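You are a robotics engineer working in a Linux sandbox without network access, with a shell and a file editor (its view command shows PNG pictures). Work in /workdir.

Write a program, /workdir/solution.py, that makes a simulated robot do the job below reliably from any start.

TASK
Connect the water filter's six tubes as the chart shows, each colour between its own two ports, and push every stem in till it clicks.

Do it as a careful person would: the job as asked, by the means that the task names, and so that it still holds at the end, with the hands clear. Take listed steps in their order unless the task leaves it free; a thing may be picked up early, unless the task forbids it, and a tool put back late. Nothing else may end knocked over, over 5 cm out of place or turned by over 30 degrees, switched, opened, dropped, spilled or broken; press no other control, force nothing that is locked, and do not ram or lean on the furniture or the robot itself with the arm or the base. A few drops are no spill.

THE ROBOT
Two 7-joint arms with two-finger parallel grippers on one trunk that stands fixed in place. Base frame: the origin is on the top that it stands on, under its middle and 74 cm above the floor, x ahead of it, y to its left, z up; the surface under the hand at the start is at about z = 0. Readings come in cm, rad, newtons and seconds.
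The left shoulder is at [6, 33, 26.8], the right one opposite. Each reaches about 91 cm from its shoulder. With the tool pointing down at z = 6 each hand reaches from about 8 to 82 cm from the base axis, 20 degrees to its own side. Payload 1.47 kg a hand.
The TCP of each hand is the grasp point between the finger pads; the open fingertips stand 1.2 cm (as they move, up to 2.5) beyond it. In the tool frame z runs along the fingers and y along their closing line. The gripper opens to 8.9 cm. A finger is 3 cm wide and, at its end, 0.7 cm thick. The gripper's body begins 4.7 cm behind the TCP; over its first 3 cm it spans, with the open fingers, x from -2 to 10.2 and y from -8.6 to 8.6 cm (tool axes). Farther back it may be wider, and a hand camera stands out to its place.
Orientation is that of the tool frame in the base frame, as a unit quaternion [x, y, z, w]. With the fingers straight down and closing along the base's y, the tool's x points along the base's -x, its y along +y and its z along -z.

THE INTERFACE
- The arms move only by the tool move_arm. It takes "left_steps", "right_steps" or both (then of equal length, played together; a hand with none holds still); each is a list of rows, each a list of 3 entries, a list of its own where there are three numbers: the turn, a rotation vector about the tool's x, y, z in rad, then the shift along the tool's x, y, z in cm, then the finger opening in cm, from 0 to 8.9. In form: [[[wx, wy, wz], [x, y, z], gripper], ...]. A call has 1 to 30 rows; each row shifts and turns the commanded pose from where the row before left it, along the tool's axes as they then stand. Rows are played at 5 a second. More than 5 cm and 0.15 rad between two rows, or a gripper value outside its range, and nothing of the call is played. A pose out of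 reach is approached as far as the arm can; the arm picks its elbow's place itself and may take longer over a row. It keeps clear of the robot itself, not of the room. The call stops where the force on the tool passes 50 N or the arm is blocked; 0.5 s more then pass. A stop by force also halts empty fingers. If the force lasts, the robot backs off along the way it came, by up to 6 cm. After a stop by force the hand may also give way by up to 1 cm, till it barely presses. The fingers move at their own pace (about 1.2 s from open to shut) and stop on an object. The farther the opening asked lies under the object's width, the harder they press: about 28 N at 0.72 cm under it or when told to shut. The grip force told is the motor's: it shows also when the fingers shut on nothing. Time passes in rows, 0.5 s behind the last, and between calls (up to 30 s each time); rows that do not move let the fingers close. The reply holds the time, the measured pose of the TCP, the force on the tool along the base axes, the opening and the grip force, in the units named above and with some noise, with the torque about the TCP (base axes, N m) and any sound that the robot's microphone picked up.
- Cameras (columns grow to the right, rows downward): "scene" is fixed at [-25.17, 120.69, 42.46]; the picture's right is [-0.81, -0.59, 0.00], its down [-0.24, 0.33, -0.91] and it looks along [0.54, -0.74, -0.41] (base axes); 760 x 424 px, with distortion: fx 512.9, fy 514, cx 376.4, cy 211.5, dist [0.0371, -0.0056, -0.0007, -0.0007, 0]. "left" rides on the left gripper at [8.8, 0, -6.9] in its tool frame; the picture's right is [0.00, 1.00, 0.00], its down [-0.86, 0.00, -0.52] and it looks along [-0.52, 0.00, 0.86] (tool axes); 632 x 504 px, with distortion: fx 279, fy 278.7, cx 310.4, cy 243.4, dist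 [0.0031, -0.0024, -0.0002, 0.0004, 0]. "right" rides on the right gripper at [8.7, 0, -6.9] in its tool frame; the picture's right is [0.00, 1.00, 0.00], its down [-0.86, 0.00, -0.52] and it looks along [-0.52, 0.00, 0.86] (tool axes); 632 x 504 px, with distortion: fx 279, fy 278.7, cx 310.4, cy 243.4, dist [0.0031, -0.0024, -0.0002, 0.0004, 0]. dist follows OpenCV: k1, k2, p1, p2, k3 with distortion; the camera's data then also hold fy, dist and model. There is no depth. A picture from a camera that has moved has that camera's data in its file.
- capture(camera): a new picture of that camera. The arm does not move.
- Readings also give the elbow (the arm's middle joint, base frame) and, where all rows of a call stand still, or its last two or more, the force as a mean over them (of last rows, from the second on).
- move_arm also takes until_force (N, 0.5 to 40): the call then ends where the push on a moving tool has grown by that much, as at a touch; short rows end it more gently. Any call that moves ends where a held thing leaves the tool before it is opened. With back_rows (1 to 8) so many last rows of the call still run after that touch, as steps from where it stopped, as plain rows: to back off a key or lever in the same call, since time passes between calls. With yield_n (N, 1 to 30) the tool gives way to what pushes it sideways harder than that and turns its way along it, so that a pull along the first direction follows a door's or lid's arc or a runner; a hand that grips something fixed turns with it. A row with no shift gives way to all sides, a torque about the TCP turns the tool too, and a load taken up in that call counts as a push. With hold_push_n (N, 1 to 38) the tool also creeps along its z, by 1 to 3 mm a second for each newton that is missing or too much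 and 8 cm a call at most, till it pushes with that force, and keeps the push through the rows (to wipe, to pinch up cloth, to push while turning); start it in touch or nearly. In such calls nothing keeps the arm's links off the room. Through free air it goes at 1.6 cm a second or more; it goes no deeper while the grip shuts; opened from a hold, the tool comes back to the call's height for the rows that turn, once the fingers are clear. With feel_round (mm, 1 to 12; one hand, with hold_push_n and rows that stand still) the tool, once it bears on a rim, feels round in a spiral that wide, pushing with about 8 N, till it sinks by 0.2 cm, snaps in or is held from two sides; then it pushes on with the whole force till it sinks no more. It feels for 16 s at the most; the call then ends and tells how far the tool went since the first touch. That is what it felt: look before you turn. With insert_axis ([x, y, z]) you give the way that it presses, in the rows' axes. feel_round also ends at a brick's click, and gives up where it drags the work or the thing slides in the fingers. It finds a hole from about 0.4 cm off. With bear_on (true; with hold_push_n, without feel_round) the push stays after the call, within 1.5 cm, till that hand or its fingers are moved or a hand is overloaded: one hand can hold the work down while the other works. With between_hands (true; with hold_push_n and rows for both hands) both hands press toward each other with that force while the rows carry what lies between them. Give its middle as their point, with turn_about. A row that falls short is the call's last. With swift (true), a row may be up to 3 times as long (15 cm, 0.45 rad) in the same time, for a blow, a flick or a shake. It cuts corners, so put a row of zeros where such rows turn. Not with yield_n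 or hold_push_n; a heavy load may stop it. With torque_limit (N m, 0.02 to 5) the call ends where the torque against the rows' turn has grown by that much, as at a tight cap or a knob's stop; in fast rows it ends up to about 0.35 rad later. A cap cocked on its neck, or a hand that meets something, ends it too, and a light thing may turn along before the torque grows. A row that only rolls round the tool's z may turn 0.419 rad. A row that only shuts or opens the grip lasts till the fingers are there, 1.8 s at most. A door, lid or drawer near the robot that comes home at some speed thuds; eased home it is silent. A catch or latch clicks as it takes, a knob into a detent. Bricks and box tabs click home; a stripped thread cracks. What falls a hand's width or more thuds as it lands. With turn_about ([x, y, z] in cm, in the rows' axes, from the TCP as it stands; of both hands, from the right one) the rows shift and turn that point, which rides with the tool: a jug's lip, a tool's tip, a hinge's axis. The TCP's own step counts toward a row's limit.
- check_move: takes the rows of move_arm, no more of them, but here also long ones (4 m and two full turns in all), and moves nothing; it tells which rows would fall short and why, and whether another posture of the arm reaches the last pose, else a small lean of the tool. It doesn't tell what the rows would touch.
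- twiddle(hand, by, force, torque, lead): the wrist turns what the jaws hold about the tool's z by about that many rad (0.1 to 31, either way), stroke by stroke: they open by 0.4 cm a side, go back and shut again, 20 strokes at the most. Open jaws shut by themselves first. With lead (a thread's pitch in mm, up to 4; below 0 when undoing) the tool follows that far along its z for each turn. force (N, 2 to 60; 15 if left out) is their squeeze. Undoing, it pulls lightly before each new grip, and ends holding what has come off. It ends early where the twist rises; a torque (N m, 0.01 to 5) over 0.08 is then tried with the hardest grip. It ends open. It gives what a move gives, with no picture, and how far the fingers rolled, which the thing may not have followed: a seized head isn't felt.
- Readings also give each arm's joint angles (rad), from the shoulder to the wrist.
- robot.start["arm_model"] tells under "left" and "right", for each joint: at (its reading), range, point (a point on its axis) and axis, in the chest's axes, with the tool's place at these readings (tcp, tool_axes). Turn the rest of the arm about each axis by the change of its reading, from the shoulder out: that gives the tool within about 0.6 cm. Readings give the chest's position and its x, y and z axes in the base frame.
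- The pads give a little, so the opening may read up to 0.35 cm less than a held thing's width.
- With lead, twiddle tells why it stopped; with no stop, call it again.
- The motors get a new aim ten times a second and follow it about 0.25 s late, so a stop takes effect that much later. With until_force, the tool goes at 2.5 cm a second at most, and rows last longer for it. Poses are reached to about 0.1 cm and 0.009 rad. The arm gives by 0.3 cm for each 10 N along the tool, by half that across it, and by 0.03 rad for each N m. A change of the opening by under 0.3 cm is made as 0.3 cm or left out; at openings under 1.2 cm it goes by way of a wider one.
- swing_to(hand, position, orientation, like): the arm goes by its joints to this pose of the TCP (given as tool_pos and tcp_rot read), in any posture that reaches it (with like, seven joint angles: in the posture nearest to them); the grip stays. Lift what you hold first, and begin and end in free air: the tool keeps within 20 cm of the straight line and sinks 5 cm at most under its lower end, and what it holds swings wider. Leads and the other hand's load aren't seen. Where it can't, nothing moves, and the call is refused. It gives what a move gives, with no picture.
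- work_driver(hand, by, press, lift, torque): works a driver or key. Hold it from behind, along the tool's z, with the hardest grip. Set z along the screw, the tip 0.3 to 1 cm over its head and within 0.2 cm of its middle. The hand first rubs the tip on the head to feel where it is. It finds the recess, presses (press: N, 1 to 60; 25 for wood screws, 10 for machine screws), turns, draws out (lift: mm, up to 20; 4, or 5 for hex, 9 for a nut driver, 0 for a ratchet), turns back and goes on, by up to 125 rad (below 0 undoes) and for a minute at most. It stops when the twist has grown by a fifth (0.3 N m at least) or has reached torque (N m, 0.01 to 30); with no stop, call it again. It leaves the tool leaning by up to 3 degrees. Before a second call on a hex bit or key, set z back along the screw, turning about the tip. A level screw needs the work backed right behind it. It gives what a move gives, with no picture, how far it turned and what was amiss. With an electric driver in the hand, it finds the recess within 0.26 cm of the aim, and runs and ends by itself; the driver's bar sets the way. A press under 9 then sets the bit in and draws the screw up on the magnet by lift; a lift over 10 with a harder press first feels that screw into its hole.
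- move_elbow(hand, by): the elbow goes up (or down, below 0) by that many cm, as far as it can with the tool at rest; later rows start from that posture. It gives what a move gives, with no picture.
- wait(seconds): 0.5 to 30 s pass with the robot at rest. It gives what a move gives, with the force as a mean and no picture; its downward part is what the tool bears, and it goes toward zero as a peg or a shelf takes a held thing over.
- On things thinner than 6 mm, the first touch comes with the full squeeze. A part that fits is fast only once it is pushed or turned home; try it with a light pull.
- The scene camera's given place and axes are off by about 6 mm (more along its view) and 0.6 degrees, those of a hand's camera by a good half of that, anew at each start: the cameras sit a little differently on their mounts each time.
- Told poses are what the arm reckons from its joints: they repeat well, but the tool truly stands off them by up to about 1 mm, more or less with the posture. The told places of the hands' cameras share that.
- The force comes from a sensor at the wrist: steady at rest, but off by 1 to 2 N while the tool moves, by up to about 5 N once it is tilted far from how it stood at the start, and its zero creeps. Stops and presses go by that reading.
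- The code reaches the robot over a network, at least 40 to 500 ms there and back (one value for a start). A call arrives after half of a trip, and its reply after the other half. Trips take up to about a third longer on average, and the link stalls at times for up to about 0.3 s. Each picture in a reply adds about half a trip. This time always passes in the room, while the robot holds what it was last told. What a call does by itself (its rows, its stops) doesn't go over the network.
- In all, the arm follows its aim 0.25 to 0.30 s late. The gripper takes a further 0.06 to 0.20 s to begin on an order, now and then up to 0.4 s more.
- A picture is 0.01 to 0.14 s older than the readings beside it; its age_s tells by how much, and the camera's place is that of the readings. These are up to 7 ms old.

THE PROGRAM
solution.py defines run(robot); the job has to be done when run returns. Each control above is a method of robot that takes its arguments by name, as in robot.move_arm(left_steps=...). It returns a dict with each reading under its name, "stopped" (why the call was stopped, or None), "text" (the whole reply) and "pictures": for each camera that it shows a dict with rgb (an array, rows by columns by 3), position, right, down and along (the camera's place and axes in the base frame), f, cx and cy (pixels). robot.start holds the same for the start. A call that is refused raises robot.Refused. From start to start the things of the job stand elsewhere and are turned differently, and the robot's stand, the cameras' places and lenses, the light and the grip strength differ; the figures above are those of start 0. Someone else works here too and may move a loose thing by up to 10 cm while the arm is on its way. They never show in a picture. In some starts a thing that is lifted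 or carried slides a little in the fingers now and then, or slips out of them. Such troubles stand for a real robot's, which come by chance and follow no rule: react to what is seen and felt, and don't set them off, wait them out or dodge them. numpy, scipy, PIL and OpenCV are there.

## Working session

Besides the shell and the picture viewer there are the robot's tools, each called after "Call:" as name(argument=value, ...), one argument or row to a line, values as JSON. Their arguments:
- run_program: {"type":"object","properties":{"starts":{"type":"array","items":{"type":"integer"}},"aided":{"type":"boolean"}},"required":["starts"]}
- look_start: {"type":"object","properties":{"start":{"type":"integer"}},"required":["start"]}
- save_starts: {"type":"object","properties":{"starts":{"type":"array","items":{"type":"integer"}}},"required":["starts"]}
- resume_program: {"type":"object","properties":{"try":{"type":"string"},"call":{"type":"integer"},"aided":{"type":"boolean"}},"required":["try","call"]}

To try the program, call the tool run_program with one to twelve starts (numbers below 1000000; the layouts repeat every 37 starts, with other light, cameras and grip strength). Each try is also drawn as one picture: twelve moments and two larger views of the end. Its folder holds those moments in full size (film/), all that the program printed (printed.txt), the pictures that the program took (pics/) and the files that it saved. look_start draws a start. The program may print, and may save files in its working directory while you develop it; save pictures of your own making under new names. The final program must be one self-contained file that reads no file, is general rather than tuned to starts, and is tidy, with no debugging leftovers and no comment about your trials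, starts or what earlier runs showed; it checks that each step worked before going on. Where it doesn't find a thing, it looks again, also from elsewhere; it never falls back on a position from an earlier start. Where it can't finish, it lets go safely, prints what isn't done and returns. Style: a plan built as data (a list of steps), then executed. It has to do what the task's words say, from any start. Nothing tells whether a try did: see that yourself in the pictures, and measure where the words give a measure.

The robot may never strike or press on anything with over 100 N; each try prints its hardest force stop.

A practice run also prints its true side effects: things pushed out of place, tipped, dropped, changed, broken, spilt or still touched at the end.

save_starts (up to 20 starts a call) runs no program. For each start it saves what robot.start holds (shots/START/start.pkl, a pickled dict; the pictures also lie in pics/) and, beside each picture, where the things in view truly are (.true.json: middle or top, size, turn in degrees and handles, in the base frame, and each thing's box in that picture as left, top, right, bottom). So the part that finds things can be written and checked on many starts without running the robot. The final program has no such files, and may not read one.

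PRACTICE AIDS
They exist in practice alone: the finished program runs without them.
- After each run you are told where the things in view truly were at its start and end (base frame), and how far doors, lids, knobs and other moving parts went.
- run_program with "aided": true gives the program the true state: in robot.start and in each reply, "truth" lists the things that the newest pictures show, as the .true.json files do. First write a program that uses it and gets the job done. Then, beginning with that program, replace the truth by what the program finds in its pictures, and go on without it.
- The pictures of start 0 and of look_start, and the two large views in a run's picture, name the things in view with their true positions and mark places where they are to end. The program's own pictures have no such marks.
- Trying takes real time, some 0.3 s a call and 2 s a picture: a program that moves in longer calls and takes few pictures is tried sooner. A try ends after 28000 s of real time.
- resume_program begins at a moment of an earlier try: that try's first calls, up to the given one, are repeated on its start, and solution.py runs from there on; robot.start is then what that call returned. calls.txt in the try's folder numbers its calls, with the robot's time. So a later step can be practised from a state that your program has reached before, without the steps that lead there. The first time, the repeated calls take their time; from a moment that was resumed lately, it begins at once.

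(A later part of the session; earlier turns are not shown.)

```bash
cd /workdir; cat src/m_job.py
```

```text
# ---------------------------------------------------------------- the job's steps

# Eye, target and the heading of the picture's foot, in the board's frame, for the views of its ports.
PORT_VIEWS = [((-6, 9, 31), (-2, 7, 6), 0), ((1, 2, 31), (0, 7, 6), 70), ((1, 14, 31), (0, 7, 6), -70),
              ((7, 0, 33), (0, 2, 6), -150), ((1, -3, 31), (0, -8, 6), -80), ((-5, -9, 31), (-1, -7, 6), 0)]
# Corners of the parts of the table on which to look for tubes, in the board's frame.
AREAS = [((-26, -44), (24, -24)), ((-26, 24), (24, 44)), ((-16, -26), (14, 4)), ((-16, -4), (14, 26)), ((-34, -14), (-12, 28))]


def slanting(slant):
    """Directions all round that lean this far from straight up."""
    return np.cos(slant) * UP + np.sin(slant) * heading(np.radians(np.arange(0, 360, 30)))


class Job:
    def __init__(self, robot):
        self.arm = Arm(robot)
        self.room = self.planner = self.chooser = None
        self.held = self.hold = None  # the colour of the plug in the fingers, and its pose in them
        self.areas = list(AREAS)
        self.moved = set()

    # ---- steps

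    def make_room(self):
        """Takes the right arm out of the way and lifts the left."""
        self.arm.park_other_hand()
        self.arm.opening = 0.0
        self.arm.nudge(UP * max(0, 38 - self.arm.aim[2, 3]))

    def survey(self):
        """Finds the board, its ports and the chart's stand, and where the camera truly sits."""
        arm = self.arm
        for eye in ((25, 48, 45), (28, 42, 50), (22, 54, 50)):
            arm.glide([arm.viewpoint(eye, (eye[0] + 1, eye[1], 6), heading(0.0))], 4.5, 0.14)
            views = [arm.look()]
            rough = find_board(views[0])
            if rough is not None:
                break
        else:
            raise Trouble("the board is not seen")
        self.furnish(board_pose(*rough), views[0])
        for eye, target, foot in PORT_VIEWS:
            eye, target = place(self.room.board, np.array([eye, target]))
            tool = arm.viewpoint(eye, target, heading(rough[3] + np.radians(foot)))
            postures, price = self.planner.postures(tool[None, None], arm.joints)
            if np.isfinite(price[0]) and self.travel(postures[0, 0], tool):
                views.append(arm.look())
        board, arm.correction = calibrate(views, rough)
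        arm.white = arm.white * white_of(views[0], board)
        self.furnish(board, views[0])

    def plug_in(self, colour, port, other_port):
        """Puts one end of a tube into this port, unless it is there already."""
        if port in self.room.filled:
            return
        if other_port in self.room.filled:
            self.bend_in(colour, port, other_port)
        else:
            self.fetch(colour, port, other_port)

    def withdraw(self):
        """Takes the hand up and away from the tubes."""
        self.view_of(port_points(self.room.board), 42, UP[None])

    # ---- getting about

    def furnish(self, board, overview):
        self.room = Room(board, find_chart(overview, board))
        self.planner = Planner(self.arm.kinematics, self.room)
        self.chooser = Chooser(self.planner)

    def travel(self, q, goal, lowest=0.0):
        """Swings the arm to a posture by a free way. Tells whether it got there."""
        stops = self.planner.route(self.arm.joints, q, self.arm.opening, self.room.others(self.held), lowest)
        return stops is not None and all(self.arm.swing(stop, goal if stop is q else None) for stop in stops)

    def carry(self, way, first, last):
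        """Takes the held plug through these poses of a way."""
        for q, plug in zip(way.postures[first:last], way.plugs[first:last]):
            if not self.arm.swing(q, plug @ np.linalg.inv(way.hold)):
                raise Trouble("the arm did not get through with the plug")
        self.check_grip()

    def lift_to(self, way):
        """Lifts the held tube clear of everything and takes it to the start of a way."""
        tool = way.plugs[0] @ np.linalg.inv(way.hold)
        self.arm.nudge(UP * max(0, 31 - (self.arm.aim @ way.hold)[2, 3]), 2.5)
        self.check_grip()
        if not self.travel(way.postures[0], tool, lowest=28):
            raise Trouble("the arm did not get through with the plug")

    # ---- looking

    def view_of(self, points, distance, wanted, earlier=()):
        """A picture of the points from about this far, from about one of the wanted directions."""
        self.arm.grip(0)
        for tool, q in self.chooser.viewpoints(self.arm, points, distance, wanted, earlier)[:5]:
            if self.travel(q, tool):
                return self.arm.look()
        raise Trouble("there is no place to look from")

    def find_loose(self, colour):
        """The plugs of a loose tube and the pictures that show them; other tubes that are seen are noted."""
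        room = self.room

        def grid(area):
            return place(room.board, level_grid(*area, 10, 1).reshape(-1, 3))

        if colour in room.tubes:
            middle = room.tubes[colour].mean(0)
            self.areas.sort(key=lambda area: np.linalg.norm(grid(area).mean(0) - middle))
        for area in list(self.areas):
            self.areas.append(self.areas.pop(self.areas.index(area)))
            views, found = [], None
            while len(views) < 2 or (found is None and len(views) < 3):
                views.append(self.view_of(grid(area), 35, slanting(0.3), views))
                found = find_tube(views, colour, room) if len(views) > 1 else None
            for other in self.loose() - {colour}:
                if other not in room.tubes or views[0].shows(views[0].project(room.tubes[other])[0]).mean() > 0.5:
                    seen = find_tube(views, other, room)
                    room.tubes.update({other: seen[1]} if seen else {})
            if found:
                plugs, room.tubes[colour] = found
                note("  loose", colour, *plugs)
                return plugs, views
        raise Trouble("the tube is not seen")

    def loose(self):
        return {colour for colour, *ports in CHART if not self.room.filled.intersection(ports)}

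    def find_free(self, colour, port):
        """The free plug of a tube that sits in this port, and the pictures that show it."""
        room, length = self.room, LENGTHS[colour]
        reach = reach_of(room.outlet(port), length)
        room.tubes[colour] = reach.reshape(-1, 3)
        points = np.r_[reach[::3, 4::5, ::3].reshape(-1, 3), [room.outlet(port)]]
        distance, wanted = (28, slanting(1.0)) if length < STANDS_UP else (40, slanting(0.4))
        views = [self.view_of(points, distance, wanted)]
        for _ in range(5):
            views = views[-2:] + [self.view_of(points, distance, wanted, views[-2:])]
            lines, seen = trace(views, colour, room, room.outlet(port), UP, length + 1.6)
            plug, score, line, seen = plug_at_end(views, colour, lines, seen)
            shown = [shown_by(view, colour, plug) for view in views]
            note("  free", colour, plug, score, seen, np.array(shown))
            if seen > 0.3 and sorted(shown)[-2] > 0.36:
                room.tubes[colour] = resampled(line, 0.5)
                return plug, [view for view, how in zip(views, shown) if how > 0.36]
            if seen > 0.3:
                points, distance, wanted = np.r_[line[::4], line[-5:]], 34, slanting(0.6)
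        raise Trouble("the free plug is not seen")

    def look_across(self, colour, plug, views):
        """The plug's frame from a close look at it, slanting to the side from which the hand will come."""
        wanted = about_axis(plug, np.radians([-75, -60, -45, 45, 60, 75]))[:, :3, 0]
        view = self.view_of(np.linspace(plug[:3, 3], rear(plug), 3), 19, wanted)
        for _ in range(12):
            plug, score = fit_plug([view], colour, plug, (0.6, 0.6, 0.6, 0.12, 0.12), rounds=16)
            view = self.arm.look(1.0)
            later, score = fit_plug([view], colour, plug, (0.2, 0.2, 0.2, 0.03, 0.03))
            drift = np.linalg.norm(np.diff(view.project(np.array([plug[:3, 3], later[:3, 3]]))[0], axis=0)) * 19 / view.focus[0]
            note("  across", later, score, "drift", drift)
            if score < 0.36:
                raise Trouble("the plug is not where it was")
            if drift < 0.08:
                return later, [view]
        raise Trouble("the plug does not come to rest")

    # ---- handling plugs

    def fetch(self, colour, port, other_port):
        """Picks a loose tube up and plugs it in; one that lies badly is first laid somewhere better."""
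        room, arm = self.room, self.arm
        plugs, views = self.find_loose(colour)
        ways = self.chooser.first_end(colour, plugs, port, room.ports[other_port] - room.ports[port], arm.joints)
        if ways is None or (ways[0].price > 10 and colour not in self.moved):
            way = self.chooser.any_grasp(colour, plugs, arm.joints)
            if way is not None and (ways is None or way.price < ways[0].price - 4):
                note("move", colour, way.price, way.hold, way.plugs[1], way.postures[1])
                self.take(colour, way, views)
                self.moved.add(colour)
                self.lay_down()
                plugs, views = self.find_loose(colour)
                ways = self.chooser.first_end(colour, plugs, port, room.ports[other_port] - room.ports[port], arm.joints)
        if ways is None:
            raise Trouble("there is no way to take the tube")
        taking, bringing = ways
        note("first", colour, port, taking.price, bringing.price, taking.hold, taking.plugs[1], bringing.plugs[-1], taking.postures[1], bringing.postures[-1])
        self.take(colour, taking, views)
        self.lift_to(bringing)
        self.carry(bringing, 1, -1)
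        self.insert(port)
        room.tubes[colour] = reach_of(room.outlet(port), LENGTHS[colour]).reshape(-1, 3)

    def bend_in(self, colour, port, first_port):
        """Takes the free plug of a tube, bends the tube over and plugs it in."""
        room, arm = self.room, self.arm
        plug, views = self.find_free(colour, first_port)
        way = self.chooser.second_end(colour, plug, port, first_port, arm.joints)
        if way is None:
            raise Trouble("there is no way to take the free plug")
        note("second", colour, port, way.price, way.hold, way.plugs[1], way.plugs[-1], way.postures[1], way.postures[-1])
        plug, views = self.look_across(colour, way.plugs[1], views)
        self.take(colour, way._replace(plugs=np.r_[[backed_off(plug, STAND_OFF), plug], way.plugs[2:]]), views)
        self.carry(way, 2, -1)
        self.insert(port)
        room.tubes[colour] = arch(room.outlet(first_port), UP, room.outlet(port), -UP, LENGTHS[colour])

    def take(self, colour, way, views):
        """Goes near a plug, looks at it once more and grips it."""
        arm, from_plug = self.arm, np.linalg.inv(way.hold)
        self.chooser.failed.append(way.plugs[1] @ from_plug)
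        if not self.travel(way.postures[0], way.plugs[0] @ from_plug):
            raise Trouble("there is no free way to the plug")
        arm.grip(WIDE)
        view = arm.look()
        plug, _ = fit_plug([view] * len(views) + views, colour, way.plugs[1], ROUGH, rounds=18)
        note("  last look", plug, shown_by(view, colour, plug), [shown_by(v, colour, plug) for v in views], "moved", (plug[:3, 3] - way.plugs[1][:3, 3]) @ plug[:3, :3])
        if shown_by(view, colour, plug) < 0.36:
            self.chooser.failed.pop()
            raise Trouble("the plug is not where it was")
        plug = self.room.settled(plug)
        tool = backed_off(plug, np.linspace(0, 0.4, 9)[:, None]) @ from_plug
        clear = self.planner.hand_room(tool, AJAR) > 0.03
        if not clear.any():
            raise Trouble("there is no room for the fingers")
        tool = tool[clear.argmax()]
        arm.opening = AJAR
        arm.glide([backed_off(plug, 1.8) @ from_plug], 1.2, rest=1)
        miss = (arm.aim - arm.pose)[:3, 3]
        if not arm.glide([shifted(tool, 0.6 * miss)], 0.4, until_force=8):
            note("  met", (arm.pose - tool)[:3, 3], arm.force)
            if np.linalg.norm((arm.pose - tool)[:3, 3]) > 0.3:
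                raise Trouble("the fingers met something")
            arm.nudge(0.08 * plug[:3, 0])
        arm.grip(0)
        self.held, self.hold = colour, way.hold
        self.check_grip()
        self.chooser.failed.pop()
        note(self.watch())

    def check_grip(self):
        if abs(self.arm.width - SHUT) > 0.2:
            raise Trouble("the plug is not in the fingers")

    def insert(self, name):
        """Seats the held plug in the port under it, and lets go."""
        arm, port = self.arm, self.room.ports[name]
        upright = arm.aim @ self.hold
        self.chooser.failed.append(shifted(arm.aim, -UP * (HOVER + STEM)))
        seen, score = fit_held(arm.look(), self.held, self.hold)
        note("  held", score, (seen[:3, 3] - self.hold[:3, 3]) @ self.hold[:3, :3], np.degrees(seen[:3, 2] @ self.hold[:3, :2]), self.watch(False))
        if score > 0.3 and self.hold[0, 2] > 0:
            self.hold = seen
        arm.glide([upright @ np.linalg.inv(self.hold)], rest=2)
        seat(arm, port, self.hold)
        self.room.filled.add(name)
        self.chooser.failed.pop()
        note(self.watch())
        self.let_go()

    def let_go(self):
        arm, side = self.arm, (self.arm.aim @ self.hold)[:3, 0]
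        arm.grip(LOOSE)
        self.held = self.hold = None
        arm.glide([shifted(arm.aim, 2.5 * side + 3 * UP), shifted(arm.aim, 6 * side + 6 * UP)], 1.3)

    def lay_down(self):
        """Lays the held tube on a free part of the table."""
        colour = self.held
        way = self.chooser.lay_down(colour, self.hold, self.arm.aim @ self.hold, self.arm.joints)
        if way is None:
            raise Trouble("there is no place to lay the tube down")
        note("lay", way.price, way.plugs[-1], way.postures[-1])
        self.lift_to(way)
        self.carry(way, 1, None)
        self.let_go()
        tip, along = way.plugs[-1][:3, 3], way.plugs[-1][:3, 2]
        self.room.tubes[colour] = np.linspace(tip, tip - along * (LENGTHS[colour] + 2 * PLUG), 60)

    def recover(self):
        """After a step has failed: gets clear of things and lets go of what the fingers hold."""
        arm = self.arm
        if self.held and arm.width > 0.3:
            arm.nudge(UP * 2.5, 0.5)
            if self.held in self.loose():
                try:
                    return self.lay_down()
                except Trouble:
                    arm.nudge(UP * min(0, 10 - arm.aim[2, 3]), 1.0, until_force=6)
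            self.let_go()
        else:
            self.held = self.hold = None
            arm.grip(max(arm.opening, LOOSE))
            arm.nudge(4 * unit(UP - arm.aim[:3, 2]), 1.0, until_force=15)


# ---------------------------------------------------------------- the plan

def make_plan():
    plan = [("make_room",), ("survey",)]
    for colour, first, second in CHART:
        plan += [("plug_in", colour, first, second), ("plug_in", colour, second, first)]
    return plan + [("withdraw",)]
```

```bash
cd /workdir; cat src/d_board.py src/e_tubes.py
```

```text
# ---------------------------------------------------------------- finding the board

def bore_likeness(view, grid):
    """How much each point of a level grid looks like the middle of an empty port."""
    step = grid[1, 0, 0] - grid[0, 0, 0]
    pixels, _ = view.project(grid)
    grey = sample(view.rgb.mean(2), pixels)
    n = int(round(0.68 / step))
    radius = np.hypot(*np.mgrid[-n:n + 1, -n:n + 1]) * step
    disc = (radius <= 0.68).astype(np.float32)
    disc /= disc.sum()
    ideal = ndimage.gaussian_filter(np.clip((radius - BORE_RADIUS) / step + 0.5, 0, 1), 0.06 / step)
    ideal = (ideal - (ideal * disc).sum()).astype(np.float32)
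    mean = cv2.filter2D(grey, -1, disc)
    spread = np.maximum(cv2.filter2D(grey * grey, -1, disc) - mean * mean, 0) + 9
    likeness = cv2.filter2D(grey, -1, ideal * disc) / np.sqrt(spread * (ideal * ideal * disc).sum())
    return likeness * view.shows(pixels)


def board_pose(x, y, z, yaw):
    return pose(rotation(UP * yaw), [x, y, z])


def port_points(board):
    return place(board, np.array([(x, y, PORT_TOP) for x, y in PORTS.values()]))


def find_board(view):
    """The board's rough pose from one picture that shows all of it, or None."""
    step, layout = 0.1, np.array(list(PORTS.values()))
    grid = level_grid((5, 5), (60, 90), step, PORT_TOP)
    likeness = ndimage.maximum_filter(np.clip(bore_likeness(view, grid), 0, 1) ** 2, 5)
    best = (0, None)
    for yaw in np.radians(np.arange(-25, 25, 0.5)):
        offsets = np.round(layout @ rotation(UP * yaw)[:2, :2].T / step).astype(int)
        total = sum(np.roll(likeness, -offset, (0, 1)) for offset in offsets)
        i, j = np.unravel_index(total.argmax(), total.shape)
        if total[i, j] > best[0]:
            best = (total[i, j], (*grid[i, j, :2], 0, yaw))
    return np.array(best[1]) if best[0] > 5.5 else None


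def find_bore(view, port, reach):
    """The pixel of a port's middle, looked for within reach of where it should be, or None."""
    step, margin = 0.05, 14
    grid = level_grid(port - reach - margin * step, port + reach + margin * step, step, port[2])
    likeness = bore_likeness(view, grid)[margin:-margin, margin:-margin]
    i, j = np.unravel_index(likeness.argmax(), likeness.shape)
    if likeness[i, j] < 0.85 or min(i, j) < 1 or max(i, j) > min(likeness.shape) - 2:
        return None
    finer = [(a - c) / (2 * (a - 2 * b + c)) for a, b, c in (likeness[i - 1:i + 2, j], likeness[i, j - 1:j + 2])]
    return view.project(grid[i + margin, j + margin] + step * np.array([*finer, 0]))[0]


def calibrate(views, rough):
    """The board's pose and the camera's true seat on the hand, from the ports as seen from several sides."""
    values = np.r_[rough, np.zeros(6)]

    def apply(values):
        correction = pose(rotation(values[7:]), values[4:7])
        for view in views:
            view.correct(correction)
        return board_pose(*values[:4]), correction

    def misses(values):
        ports = port_points(apply(values)[0])
        seen = [view.project(ports[k])[0] - pixel for view, k, pixel in sightings]
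        return np.concatenate(seen + [values[2:3] / 0.1, values[4:7] / 1.0, values[7:] / 0.03])

    for reach in (1.5, 0.4):
        ports = port_points(apply(values)[0])
        sightings = [(view, k, find_bore(view, port, reach)) for view in views for k, port in enumerate(ports)]
        sightings = [s for s in sightings if s[2] is not None]
        if len(sightings) < 4 * len(views):
            raise Trouble("too few ports are seen")
        fit = least_squares(misses, values, loss="cauchy", f_scale=reach + 0.1, x_scale="jac")
        values = fit.x
    if np.median(np.abs(fit.fun)) > 0.6:
        raise Trouble("the pictures of the ports do not agree")
    return apply(values)




def chart_pose(x, y, yaw):
    """The chart's frame: at the middle of its foot, x up its face and z out of it."""
    lean = rotation([0, CHART_LEAN - np.pi / 2, 0])
    return pose(turns(UP, yaw) @ lean, np.stack([x, y, np.full_like(x, 0.6)], -1))


def find_chart(view, board):
    """The pose of the chart's stand beyond the board, from its pale outline against the table."""
    pale = 1 - np.clip((view.rgb[..., 0] - view.rgb[..., 2]) / (view.rgb[..., 0] + 10) / 0.3, 0, 1)
    half = CHART_WIDTH / 2
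    edge = [(0, y, 0) for y in np.linspace(-half, half, 24)] + [(x, y, 0) for y in (-half, half) for x in range(1, 13)]
    inward = [(1, 0, 0)] * 24 + [(0, 1, 0)] * 12 + [(0, -1, 0)] * 12
    best = np.r_[place(board, np.array([[16, 0, 0]]))[0, :2], 0]
    for reach, steps in (((5, 12, 0.2), (26, 41, 17)), ((0.6, 1.0, 0.03), (9, 9, 9))):
        tried = best + np.stack(np.meshgrid(*[np.linspace(-r, r, n) for r, n in zip(reach, steps)]), -1).reshape(-1, 3)
        charts = chart_pose(*tried.T)
        inside, outside = [view.project(place(charts, edge + way * np.array(inward)))[0] for way in (0.5, -0.6)]
        scores = ((sample(pale, inside) - sample(pale, outside)) * view.shows(inside) * view.shows(outside)).sum(1)
        best = tried[scores.argmax()]
    if scores.max() < 10:
        raise Trouble("the chart's stand is not seen")
    return chart_pose(*best)


def white_of(view, board):
    """The camera's colour cast, from the bare metal of the board."""
    pixels, _ = view.project(place(board, np.array([(x, y, BOARD_TOP) for x in range(-11, 12) for y in (-24, -23, 23, 24)])))
    grey = np.median(sample(view.rgb, pixels)[view.shows(pixels)], 0)
    return grey / grey[1]


# ---------------------------------------------------------------- finding tubes and plugs

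UNSEEN = 0.25                        # what a part counts that a picture can't show
ROUGH = (0.4, 0.4, 0.4, 0.15, 0.15)  # how far a plug may be from a first guess


def contrast(view, a, b):
    """How unlike the picture is at two sets of pixels, from 0 to 1."""
    difference = np.sqrt(np.square(sample(view.tone, a) - sample(view.tone, b)).sum(-1))
    return difference / (difference + 0.25)


def tube_evidence(view, colour, middles, ways):
    """How much it looks as if a tube passed through these points along these directions."""
    centre, _ = view.project(middles)
    edge = view.project(middles + TUBE_RADIUS * unit(np.cross(ways, middles - view.eye)))[0] - centre
    flank = 1.2 * edge + 1.6 * unit(edge)
    stands_out = np.minimum(contrast(view, centre, centre + flank), contrast(view, centre, centre - flank))
    return np.where(view.shows(centre), sample(view.likeness(colour), centre) * stands_out, UNSEEN)


# Points of a plug's outline: place along it, place across it, how far a slanting view moves the point
# along it, the outline's outward normal (along, across), weight, and whether it belongs to the stem.
OUTLINE = np.array(
    [(s, side * STEM_RADIUS, 0, 0, side, 0.7, 1) for s in (-0.25, -0.6, -0.95) for side in (-1, 1)]
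    + [(s, side * 0.68, 0, 0, side, 1.0, 0) for s in (-1.9, -2.5, -3.1, -3.75) for side in (-1, 1)]
    + [(s, side * TUBE_RADIUS, 0, 0, side, 0.6, 0) for s in (-4.9, -5.5) for side in (-1, 1)]
    + [(0, side * 0.1, 0.28, 1, 0, 0.7, 1) for side in (-1, 1)]
    + [(-STEM, side * 0.48, 0.48, 1, 0, 1.2, 0) for side in (-1, 1)]
    + [(-4.25, side * 0.53, -0.3, -0.7, side * 0.7, 0.6, 0) for side in (-1, 1)])


def plug_evidence(view, colour, tips, ways, blur, held=False):
    """How well the picture shows plugs with these tips and directions, judged blur pixels off their outline."""
    along, aside, slant, out_along, out_aside, weight, stem = OUTLINE.T[..., None]
    rays = unit(tips - 2.2 * ways - view.eye)
    sides, facing = unit(np.cross(ways, rays))[:, None], (ways * rays).sum(1)[:, None, None]
    axis = tips[:, None] + (along + slant * np.abs(facing)) * ways[:, None]
    outline, depth = view.project(axis + aside * sides)
    forward = np.cross(rays[:, None], sides)
    normal = unit(view.project(axis + aside * sides + 0.1 * (out_along * forward + out_aside * sides))[0] - outline)
    inner = outline - normal * np.minimum(blur, 0.3 * view.focus[0] / depth)[..., None]
    deep = view.project(axis + 0.4 * aside * sides - 0.35 * out_along * ways[:, None])[0]
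    like = np.where(stem[:, 0], sample(view.likeness("stem"), deep), sample(view.likeness(colour), deep))
    evidence = (0.15 + 0.85 * like) * contrast(view, inner, outline + blur * normal)
    if not held:
        evidence = np.where(view.shows(outline), evidence, UNSEEN)
    return evidence @ weight[:, 0] / weight.sum()


def plug_score(views, colour, tips, ways, blur):
    """The evidence of all the pictures together; it is nothing under the table and a little better low down."""
    seen = np.exp(np.mean([np.log(0.05 + plug_evidence(view, colour, tips, ways, blur)) for view in views], 0)) - 0.05
    heights = tips[:, 2:] - ways[:, 2:] * [STEM, PLUG] - SLEEVE_RADIUS
    return seen - np.interp(heights, (-2, -0.05, 0, 2), (0.5, 0, 0, 0.015)).sum(1)


def fit_plug(views, colour, plug, reach, score=plug_score, rounds=14, count=160):
    """The best plug frame near the given one, and its score.

    reach tells how far to look: along the frame's three axes, then in tilts toward its x and its y.
    """
    random = np.random.default_rng(0)
    mean, spread = np.zeros(5), np.diag(np.square(reach))
    for blur in np.geomspace(2.6, 1.1, rounds):
        tried = random.multivariate_normal(mean, spread, count, method="cholesky")
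        tried[0] = mean
        ways = unit(np.c_[tried[:, 3:], np.ones(count)]) @ plug[:3, :3].T
        tips = place(plug, tried[:, :3] - 2.5 * UP) + 2.5 * ways
        scores = score(views, colour, tips, ways, blur)
        best = tried[np.argsort(0.002 * np.square(tried / reach).sum(1) - scores)[:count // 8]]
        spread = 0.3 * spread + 0.7 * (best - mean).T @ (best - mean) / len(best) + 1e-9 * np.eye(5)
        mean = best.mean(0)
    return frame(tips[0], ways[0], plug[:3, 0]), scores[0]


def shown_by(view, colour, plug):
    """How well one picture shows a plug at this frame."""
    return plug_evidence(view, colour, plug[None, :3, 3], plug[None, :3, 2], 1.4)[0]


def fit_held(view, colour, hold):
    """The hold, corrected by how the plug is seen to sit between the fingers, and its score."""
    plug, score = fit_plug([view], colour, view.tool @ hold, (0.01, 0.06, 0.25, 0.005, 0.05),
                           lambda views, *plugs: plug_evidence(views[0], *plugs, held=True))
    return np.linalg.inv(view.tool) @ plug, score


def trace(views, colour, room, start, way, length, sag=0.0, beam=220):
    """The likeliest courses of a tube from a point on, best first, and how well each is seen."""
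    bends = np.array([(0, 0)] + [(r * np.cos(a), r * np.sin(a)) for r, shift in ((0.11, 0), (0.25, 0.5))
                                 for a in (np.arange(6) + shift) * np.pi / 3])
    lines, ways, totals = start[None, None], way[None], np.zeros(1)
    for _ in range(int(round(length))):
        first, second = across(ways)
        new = unit(ways[:, None] + bends[:, :1] * first[:, None] + bends[:, 1:] * second[:, None]).reshape(-1, 3)
        parent = np.repeat(np.arange(len(ways)), len(bends))
        points = lines[parent, -1] + new * length / round(length)
        seen = np.mean([np.log(0.08 + tube_evidence(view, colour, points, new)) for view in views], 0)
        total = totals[parent] + seen - 5 * np.tile((bends ** 2).sum(1), len(ways)) - sag * points[:, 2]
        order = np.argsort(-total)[:4 * beam]
        total[order] += 2 * np.clip(room.distance(points[order]) - 0.1, -1, 0)
        order = order[np.argsort(-total[order])]
        cells = np.round(points[order] / 0.3 + new[order]) @ [1, 1e3, 1e6]
        keep = order[np.sort(np.unique(cells, return_index=True)[1])[:beam]]
        lines, ways, totals = np.concatenate([lines[parent[keep]], points[keep, None]], 1), new[keep], total[keep]
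    return lines, np.exp(totals / round(length))


def plug_at_end(views, colour, lines, seen):
    """The plug that ends one of these courses of a tube: its frame, its score and the course."""
    ways = unit(lines[:, -1] - lines[:, -3])
    slides = np.arange(-1.2, 1.3, 0.4)
    tips = lines[:, -1, None] + (PLUG - 2.0 + slides[:, None]) * ways[:, None]
    scores = plug_score(views, colour, tips.reshape(-1, 3), np.repeat(ways, len(slides), 0), 2.2).reshape(len(lines), -1)
    i, j = np.unravel_index((scores * seen[:, None] ** 2).argmax(), scores.shape)
    plug, score = fit_plug(views, colour, frame(tips[i, j], ways[i], across(ways[i])[0]), ROUGH)
    return plug, score, np.r_[lines[i, :-2], np.linspace(rear(plug), plug[:3, 3], 5)], seen[i]


def plug_candidates(views, colour, room):
    """Rough frames of what may be a plug of this colour, best first."""
    blobs = []
    for view in views:
        like, scale = view.likeness(colour), view.focus[0] / view.eye[2]
        blobs.append((cv2.GaussianBlur(like, (0, 0), 0.5 * scale) - cv2.GaussianBlur(like, (0, 0), 1.3 * scale)) * view.open)
    middles, heights = [], np.r_[0.7, np.arange(1.3, 15, 0.5)]
    for view, blob in zip(views, blobs):
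        rows, columns = np.nonzero((blob == ndimage.maximum_filter(blob, 7)) & (blob > 0.17))
        if len(rows):
            rays = view.rays(np.c_[columns, rows])
            points = view.eye + rays[:, None] * ((heights - view.eye[2]) / np.minimum(rays[:, 2:], -0.2))[..., None]
            pixels = [other.project(points)[0] for other in views]
            agree = np.mean([np.where(other.shows(p), sample(b, p), 0.1) for other, b, p in zip(views, blobs, pixels)], 0)
            agree = agree - 0.004 * heights - (room.distance(points) < 0.2)
            best = agree.argmax(1)
            middles += [(agree[k, h], *points[k, h]) for k, h in enumerate(best) if agree[k, h] > 0.1]
    if not middles:
        return []
    middles = np.array(sorted(middles, reverse=True)[:40])[:, 1:]
    ways = unit(np.concatenate([heading(np.radians(np.arange(0, 360, step))) + rise * UP
                                for rise, step in ((0, 12), (0.5, 20), (-0.5, 20), (1.3, 30), (-1.3, 30))]))
    tips = middles[:, None] + 3.0 * ways
    scores = plug_score(views, colour, tips.reshape(-1, 3), np.tile(ways, (len(middles), 1)), 2.2).reshape(len(middles), -1)
    found = []
    for i in np.argsort(-scores.max(1)):
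        j = scores[i].argmax()
        if all(np.linalg.norm(tips[i, j] - other[:3, 3]) > 2 for other in found):
            found.append(frame(tips[i, j], ways[j], UP))
    return found


def find_tube(views, colour, room):
    """A loose tube's plugs that are seen well, and its course, or None."""
    best = (0.5, None)
    for rough in plug_candidates(views, colour, room)[:5]:
        plug, score = fit_plug(views, colour, rough, ROUGH, rounds=10, count=96)
        if score < 0.36:
            continue
        lines, seen = trace(views, colour, room, rear(plug), -plug[:3, 2], LENGTHS[colour] + 1.6, sag=0.02, beam=120)
        other, other_score, line, seen = plug_at_end(views, colour, lines, seen)
        merit = (score * max(other_score, UNSEEN) * seen ** 2) ** 0.25
        note("    candidate", colour, plug, score, other_score, seen, merit)
        if merit > best[0]:
            plugs = [room.settled(p) for p, s in ((plug, score), (other, other_score)) if s > 0.36]
            best = (merit, (plugs, resampled(np.r_[[plug[:3, 3]], line], 0.5)))
        if merit > 0.58:
            break
    return best[1]
```

```bash
cd /workdir; cat src/h_room.py src/i_arm.py src/k_push.py
```

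```text
# ---------------------------------------------------------------- what stands in the arm's way

# Boxes in the board's frame to keep out of: the parts and the chart of the work place next to this one.
NEXT_BENCH = [((-13.5, -110, 0), (0, -45.8, 4.8)), ((-6, -110, 0), (12, -46.1, 9)), ((15, -110, 0), (45, -50.5, 29))]


def to_cylinder(radial, axial):
    return np.hypot(np.maximum(radial, 0), np.maximum(axial, 0)) + np.minimum(np.maximum(radial, axial), 0)


def arch(start, start_way, end, end_way, length):
    """A smooth line of this length that leaves start one way and comes to end another."""
    t = np.linspace(0, 1, 41)[:, None]
    lines = [(1 - t) ** 3 * start + 3 * (1 - t) ** 2 * t * (start + pull * start_way)
             + 3 * (1 - t) * t ** 2 * (end - pull * end_way) + t ** 3 * end
             for pull in np.linspace(0.15, 0.9, 31) * length]
    misses = [abs(np.linalg.norm(np.diff(line, axis=0), axis=1).sum() - length) for line in lines]
    return resampled(lines[int(np.argmin(misses))], 0.5)


def reach_of(outlet, length):
    """Points all over the room in which a tube may stand or hang that is plugged in at one end."""
    bends = np.linspace(0.05, 0.5 if length < STANDS_UP else 2.3, 7)[:, None, None, None]
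    along = np.linspace(0.1, 1, 10)[:, None, None] * bends
    ways = heading(np.radians(np.arange(0, 360, 20)))
    return outlet + (length + PLUG) / bends * (np.sin(along) * UP + (1 - np.cos(along)) * ways)


class Room:
    """The firm things round the board, and the tubes, which give way."""

    def __init__(self, board, chart):
        self.board, self.chart = board, chart
        self.ports = dict(zip(PORTS, port_points(board)))
        self.filled = set()
        self.tubes = {}

    def outlet(self, port):
        """Where the tube leaves a plug that sits in this port."""
        return self.ports[port] + UP * (PLUG - STEM)

    def distance(self, points):
        """How far the points are from anything firm."""
        local = place(np.linalg.inv(self.board), points)
        x, y, z = np.moveaxis(local, -1, 0)
        found = [z, to_box(local, (-BOARD_HALF[0], -BOARD_HALF[1], -1), (*BOARD_HALF, BOARD_TOP))]
        for middle, radius in CARTRIDGES:
            found.append(to_cylinder(np.hypot(y - middle, z - BOARD_TOP - 0.1 - radius) - radius, np.abs(x) - CARTRIDGE_HALF))
        for name, (px, py) in PORTS.items():
            top = PORT_TOP + (PLUG - STEM) * (name in self.filled)
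            found.append(to_cylinder(np.hypot(x - px, y - py) - POST_RADIUS, z - top))
        half = CHART_WIDTH / 2 + 0.5
        found.append(to_box(place(np.linalg.inv(self.chart), points), (-20, -half, -25), (CHART_HEIGHT + 0.5, half, 0.5)))
        found += [to_box(local, low, high) for low, high in NEXT_BENCH]
        found += [to_segment(points, 0 * UP, 70 * UP) - 3, to_box(points, (-12, -5, 0), (6, 5, 14))]  # the robot's trunk
        return np.min(found, 0)

    def settled(self, plug):
        """The plug's frame, level and lying on the table or the board where it is seen to be nearly so."""
        middle, way = plug[:3, 3] - 3 * plug[:3, 2], plug[:3, 2]
        for floor in (0, BOARD_TOP):
            lying = middle * [1, 1, 0] + UP * (floor + SLEEVE_RADIUS)
            if abs(way[2]) < 0.12 and middle[2] < lying[2] + 0.3 and 0.6 < self.distance(lying[None])[0] < 0.75:
                way = unit(way * [1, 1, 0])
                return frame(lying + 3 * way, way, plug[:3, 0])
        return shifted(plug, UP * max(0, SLEEVE_RADIUS + 1.3 * abs(way[2]) - middle[2]))

    def brushing(self, middles, radii, tubes):
        """How deep balls reach into the given tubes, summed over the tubes."""
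        total = np.zeros(middles.shape[:-2])
        for line in tubes:
            gap = cKDTree(line).query(middles, distance_upper_bound=10)[0] - radii - TUBE_RADIUS
            total += np.clip(0.8 - gap.min(-1), 0, None)
        return total

    def others(self, colour):
        return [line for name, line in self.tubes.items() if name != colour]


class Planner:
    """Judges poses and paths of the hand, and finds postures for them."""

    def __init__(self, kinematics, room):
        self.kinematics, self.room = kinematics, room

    def hand_room(self, poses, width):
        """What the hand has to spare at each pose; the fingers may come closer to things than its body."""
        balls = hand_balls(width)
        gaps = self.room.distance(place(poses, balls[:, :3])) - balls[:, 3]
        return np.minimum(gaps[..., :FINGER_BALLS].min(-1), gaps[..., FINGER_BALLS:].min(-1) - 0.5)

    def hand_brushing(self, poses, width, tubes):
        balls = hand_balls(width)
        return self.room.brushing(place(poses, balls[:, :3]), balls[:, 3], tubes)

    def arm_room(self, q):
        """What the arm has to spare in each posture, from the room and from itself."""
        T, points, axes = self.kinematics.forward(q)
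        middles, radii = arm_balls(points, axes)
        spare = (self.room.distance(middles) - radii).min(-1)
        hand = hand_balls(3.0)[FINGER_BALLS - 2:]
        middles = np.concatenate([place(T, hand[:, :3]), middles[:, :2]], 1)
        radii = np.r_[hand[:, 3], radii[:2]]
        shoulder, pivot, elbow = points[:, None, 0], axes[:, None, 1], points[:, None, 2]
        for a, b, radius in ((shoulder * [1, 1, 0], shoulder, 7.5), (shoulder - 7 * pivot, shoulder + 7 * pivot, 7),
                             (shoulder, elbow, 7)):
            spare = np.minimum(spare, (to_segment(middles, a, b) - radius - radii).min(-1))
        return spare

    def arm_hides(self, q, sights):
        """The share of the lines of sight, each given as points along it, that pass through the arm."""
        shoulder, _, elbow, _, wrist = self.kinematics.forward(q[None])[1][0, :5]
        links = ((shoulder * [1, 1, 0], shoulder), (shoulder, elbow), (elbow, wrist))
        return np.mean(np.min([to_segment(sights, a, b).min(-1) for a, b in links], 0) < 7)

    def strain(self, q):
        """A price for postures near the joints' stops, near things or with a straight wrist or elbow."""
        slack, spare = self.kinematics.slack(q), self.arm_room(q)
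        price = (6 * np.maximum(0.6 - slack, 0) ** 2 + 0.05 * np.maximum(4 - spare, 0) ** 2
                 + 6 * np.maximum(0.4 - np.abs(q[:, 5]), 0) + 3 * np.maximum(0.8 - q[:, 3], 0) + (q[:, 5] < 0))
        return np.where((slack < 0.2) | (spare < 0.5), np.inf, price)

    def postures(self, paths, near, lead=0):
        """For each path of poses: the best postures along it and their price.

        They are sought at the pose numbered lead, and followed from there to both ends.
        """
        seeds = self.kinematics.seeds(paths[:, lead])
        seeds = np.concatenate([seeds, np.tile(near, (len(paths), 1, 1))], 1)
        owner = np.repeat(np.arange(len(paths)), seeds.shape[1])
        q, reached = self.kinematics.solve(paths[owner, lead], seeds.reshape(-1, 7))
        price = np.where(reached, self.strain(q), np.inf)
        track = np.repeat(q[:, None], paths.shape[1], 1)
        steps = [(k, k - 1) for k in range(lead + 1, paths.shape[1])] + [(k, k + 1) for k in range(lead - 1, -1, -1)]
        for k, before in steps:
            live = np.flatnonzero(np.isfinite(price))
            if len(live) == 0:
                break
            q, reached = self.kinematics.solve(paths[owner[live], k], track[live, before], rounds=8, ease=0.15)
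            smooth = np.abs(q - track[live, before]).max(1) < 0.9
            price[live] = np.where(reached & smooth, np.maximum(price[live], self.strain(q)), np.inf)
            track[live, k] = q
        price = (price + 0.06 * np.abs(track[:, 0] - near).sum(1)).reshape(len(paths), -1)
        best = price.argmin(1) + np.arange(len(paths)) * seeds.shape[1]
        return track[best], price.min(1)

    def ranked(self, paths, prices, near, lead=0, batch=40):
        """Yields (price, number, postures) of the paths that the arm can follow, roughly cheapest first."""
        order = [k for k in np.argsort(prices) if np.isfinite(prices[k])]
        found = []
        while order or found:
            if order and (not found or prices[order[0]] < found[0][0] - 0.5):
                some, order = order[:batch], order[batch:]
                tracks, strains = self.postures(paths[some], near, lead)
                found += [(prices[k] + s, k, t) for k, s, t in zip(some, strains, tracks) if np.isfinite(s)]
                found.sort(key=lambda entry: entry[:2])
            else:
                yield found.pop(0)

    def swing_price(self, a, b, width, tubes, lowest):
        """A price for going straight from posture a to b by the joints."""
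        q = np.linspace(a, b, int(np.abs(b - a).max() / 0.07) + 2)
        poses = self.kinematics.forward(q)[0]
        for spare, wanted in ((self.hand_room(poses, width), 3), (self.arm_room(q), 2), (poses[:, 2, 3] - lowest, 0)):
            if spare.min() < min(wanted, *(end - 0.2 * abs(end) - 0.1 for end in spare[[0, -1]])):
                return np.inf
        brushing = self.hand_brushing(poses, width + 2, tubes)
        return np.abs(b - a).max() + 10 * max(0, brushing.max() - max(brushing[0], brushing[-1]))

    def route(self, a, b, width, tubes, lowest=0.0):
        """Postures to pass through from a to b, b last, or None."""
        direct = self.swing_price(a, b, width, tubes, lowest)
        if direct < np.abs(b - a).max() + 0.5:
            return [b]
        ends = []
        for q in (a, b):
            here = self.kinematics.forward(q[None])[0][0]
            moves = [UP * 8, UP * 16, UP * 26, UP * 8 - 8 * here[:3, 2], UP * 20 - 5 * here[:3, 2],
                     UP * 15 + [8, 8, 0]]
            lifted, reached = self.kinematics.solve(shifted(here, np.array(moves)), np.tile(q, (len(moves), 1)), 20)
            ends.append([q] + list(lifted[reached]))
        away = [self.swing_price(a, q, width, tubes, lowest) for q in ends[0]]
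        back = [self.swing_price(q, b, width, tubes, lowest) for q in ends[1]]
        best = (direct, [b])
        for p, first in zip(ends[0], away):
            for q, last in zip(ends[1], back):
                high = (p + q) / 2
                high[1:4] = -0.5, 0, 1.6
                for middle in ([], [high]):
                    stops = [p, *middle, q]
                    if first + last + np.abs(np.diff(stops, axis=0)).max(1).sum() < best[0]:
                        price = first + last + sum(self.swing_price(u, v, width, tubes, lowest)
                                                   for u, v in zip(stops, stops[1:]))
                        if price < best[0]:
                            best = (price, [s for s in stops if s is not a and s is not b] + [b])
        return best[1] if np.isfinite(best[0]) else None


# ---------------------------------------------------------------- moving the arm

def tool_pose(reply, hand="left"):
    return pose(Rot.from_quat(reply[hand + "_tcp_rot"]).as_matrix(), reply[hand + "_tool_pos"])


def rows_through(start, poses, width, stride, turn=0.12):
    """Rows for move_arm that go straight from pose to pose, stride cm at most each."""
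    rows = []
    for goal in poses:
        spin = Rot.from_matrix(start[:3, :3].T @ goal[:3, :3]).as_rotvec()
        way = goal[:3, 3] - start[:3, 3]
        n = max(1, int(np.ceil(max(np.linalg.norm(way) / stride, np.linalg.norm(spin) / turn))))
        rows += [[(spin / n).tolist(), (way @ start[:3, :3] @ rotation(spin * k / n) / n).tolist(), width]
                 for k in range(n)]
        start = goal
    return rows


class Arm:
    """The left arm, its gripper and its camera."""

    def __init__(self, robot):
        self.robot, self.reply = robot, robot.start
        self.kinematics = Kinematics(robot.start)
        self.aim = self.pose
        self.opening = float(np.clip(self.reply["left_width"], 0, 8.9))
        self.mount = np.linalg.inv(self.pose) @ camera_pose(robot.start["pictures"]["left"])
        self.correction, self.white, self.view = np.eye(4), 1, None
        self.sounds = ""

    pose = property(lambda self: tool_pose(self.reply))
    joints = property(lambda self: np.array(self.reply["left_joint angles"]))
    width = property(lambda self: self.reply["left_width"])
    force = property(lambda self: np.array(self.reply.get("left_mean force", self.reply["left_wrist_force"])))

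    def call(self, name, **arguments):
        self.reply = getattr(self.robot, name)(**arguments)
        self.sounds += " " + str(self.reply.get("heard", ""))
        return self.reply["stopped"]

    def still(self, n):
        return [[[0, 0, 0], [0, 0, 0], self.opening]] * n

    def glide(self, poses, stride=3.0, turn=0.12, rest=0, **options):
        """Moves straight through the poses. Tells whether it came to the last without a stop."""
        rows = rows_through(self.aim, poses, self.opening, stride, turn) + self.still(rest)
        for first in range(0, len(rows), 30):
            if self.call("move_arm", left_steps=rows[first:first + 30], **options):
                self.aim = self.pose
                return False
        self.aim = poses[-1]
        if "out of reach" in self.reply["text"]:
            self.aim = self.pose
            return np.linalg.norm(self.pose[:3, 3] - poses[-1][:3, 3]) < 0.3
        return True

    def nudge(self, way, stride=3.0, **options):
        return self.glide([shifted(self.aim, way)], stride, **options)

    def swing(self, q, goal=None):
        """Goes by the joints to a posture, or to the goal pose in a posture like it."""
        way = self.kinematics.forward(np.linspace(self.joints, q, 13))[0]
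        goal, line = way[-1] if goal is None else goal, way[:, :3, 3]
        if to_segment(line, line[0], line[-1] + 1e-6).max() > 16 or line[:, 2].min() < line[[0, -1], 2].min() - 4:
            return self.swing_straight((self.joints + q) / 2, way[:7]) and self.swing_straight(q, np.r_[way[6:-1], [goal]])
        return self.swing_straight(q, np.r_[way[:-1], [goal]])

    def swing_straight(self, q, way):
        goal = way[-1]
        try:
            stopped = self.call("swing_to", hand="left", position=goal[:3, 3].tolist(),
                                orientation=Rot.from_matrix(goal[:3, :3]).as_quat().tolist(), like=q.tolist())
        except self.robot.Refused:
            return self.glide(way[2::2], 4.0, 0.14)
        self.aim = self.pose if stopped else goal
        return not stopped

    def grip(self, opening):
        if opening != self.opening or abs(self.width - opening) > 0.3:
            self.opening = opening
            self.call("move_arm", left_steps=self.still(1))

    def rest(self, seconds=0.5):
        self.call("wait", seconds=seconds)

    def look(self, after=0.5):
        self.rest(after)
        picture = self.robot.capture(camera="left")["pictures"]["left"]
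        self.view = View(picture, self.width, self.mount, self.correction, self.white)
        return self.view

    def viewpoint(self, eye, target, foot):
        """Tool poses that put the camera at eye and show the target above the fingers, the picture's foot as given."""
        along = unit(np.subtract(target, eye))
        camera = frame(eye, along, np.cross(foot, along)) @ pose(rotation([-0.28, 0, 0]), np.zeros(3))
        return camera @ np.linalg.inv(self.mount @ self.correction)

    def park_other_hand(self):
        here = tool_pose(self.reply, "right")
        high = pose(here[:3, :3], [here[0, 3] - 4, here[1, 3], 45])
        rows = rows_through(here, [high, pose(here[:3, :3], [30, -32, 45])], 8.9, 4.5)
        self.call("move_arm", right_steps=rows)


# ---------------------------------------------------------------- putting a held plug into its port

class Search:
    """Where the bore may be, as reckoned for the tip, from how deep the stem got at each touch."""

    def __init__(self, spread):
        xy, z = np.arange(-1.0, 1.01, 0.04), np.arange(-0.6, 0.61, 0.05)
        self.cells = np.stack(np.meshgrid(xy, xy, z, indexing="ij"), -1)
        distance = np.einsum("...i,ij,...j", self.cells, np.linalg.inv(spread), self.cells)
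        self.odds = (1 + distance / 5) ** -4

    def best(self):
        chance = ndimage.gaussian_filter(self.odds.sum(2), 2)
        i, j = np.unravel_index(chance.argmax(), chance.shape)
        near = self.odds[max(i - 2, 0):i + 3, max(j - 2, 0):j + 3].sum((0, 1))
        return np.r_[self.cells[i, j, 0, :2], near @ self.cells[0, 0, :, 2] / near.sum()]

    def touched(self, tip):
        """Takes in a touch that ended with the tip here, outside the bore."""
        miss = np.linalg.norm(self.cells[..., :2] - tip[:2], axis=-1)
        sunk = np.interp(miss, [0.12, 0.32], [0.2, 0.0])
        fits = np.exp(-0.5 * ((self.cells[..., 2] - sunk - tip[2]) / 0.05) ** 2) + 0.01
        self.odds *= fits * np.interp(miss, [0.07, 0.17], [0.03, 1]) * np.interp(miss, [0.95, 1.2], [1, 0.05])
        self.odds = ndimage.gaussian_filter(self.odds / self.odds.sum(), (0.5, 0.5, 0.3))


def push_in(arm, rim, hold, unloaded):
    """Pushes the stem on, giving way to forces from the side. Tells whether it clicked; if not, it is still outside."""
    arm.sounds, pushing, depth = "", np.zeros(3), 0
    for _ in range(16):
        aside = np.clip(0.012 * pushing * [1, 1, 0], -0.08, 0.08)
        arm.nudge(aside - UP * (0.32 if depth > 0.7 else 0.18), 0.16, rest=2)
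        pushing, depth = arm.force - unloaded, rim - (arm.pose @ hold)[2, 3]
        note("  push %.2f" % depth, pushing, arm.sounds.strip(), arm.width)
        if "snap" in arm.sounds or "click" in arm.sounds:
            arm.nudge(UP * 0.03 * max(0, pushing[2] - 2), 0.3)
            return True
        if depth < 0.65 and pushing[2] > 8.5:
            return False
        if pushing[2] > 42 or depth > STEM + 0.9 or arm.width < SHUT - 0.3:
            break
    raise Trouble("the stem did not click")


def seat(arm, port, hold):
    """Touches the port lightly, here and there, till the stem sinks in, and pushes it home."""
    level, unloaded, side = arm.aim, arm.force, (arm.aim @ hold)[:3, 0]
    search = Search(0.08 ** 2 * np.eye(3) + 0.15 ** 2 * np.outer(side, side))
    for _ in range(16):
        guess = search.best()
        above = shifted(level, port + guess + 0.35 * UP - (level @ hold)[:3, 3])
        arm.glide([shifted(arm.aim, UP * max(0, above[2, 3] - arm.aim[2, 3])), above], 0.5, rest=1)
        miss = (above - arm.pose)[:3, 3] * [1, 1, 0]
        arm.nudge(0.6 * miss - 1.3 * UP, 0.05, until_force=4.5)
        tip = (arm.pose @ hold)[:3, 3] - port
        note("  probe", guess, "->", tip, arm.force)
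        if arm.width < SHUT - 0.3:
            raise Trouble("the plug left the fingers")
        if tip[2] < guess[2] - 0.18 and push_in(arm, port[2] + guess[2], hold, unloaded):
            return
        search.touched(tip)
    raise Trouble("the bore was not found")
```

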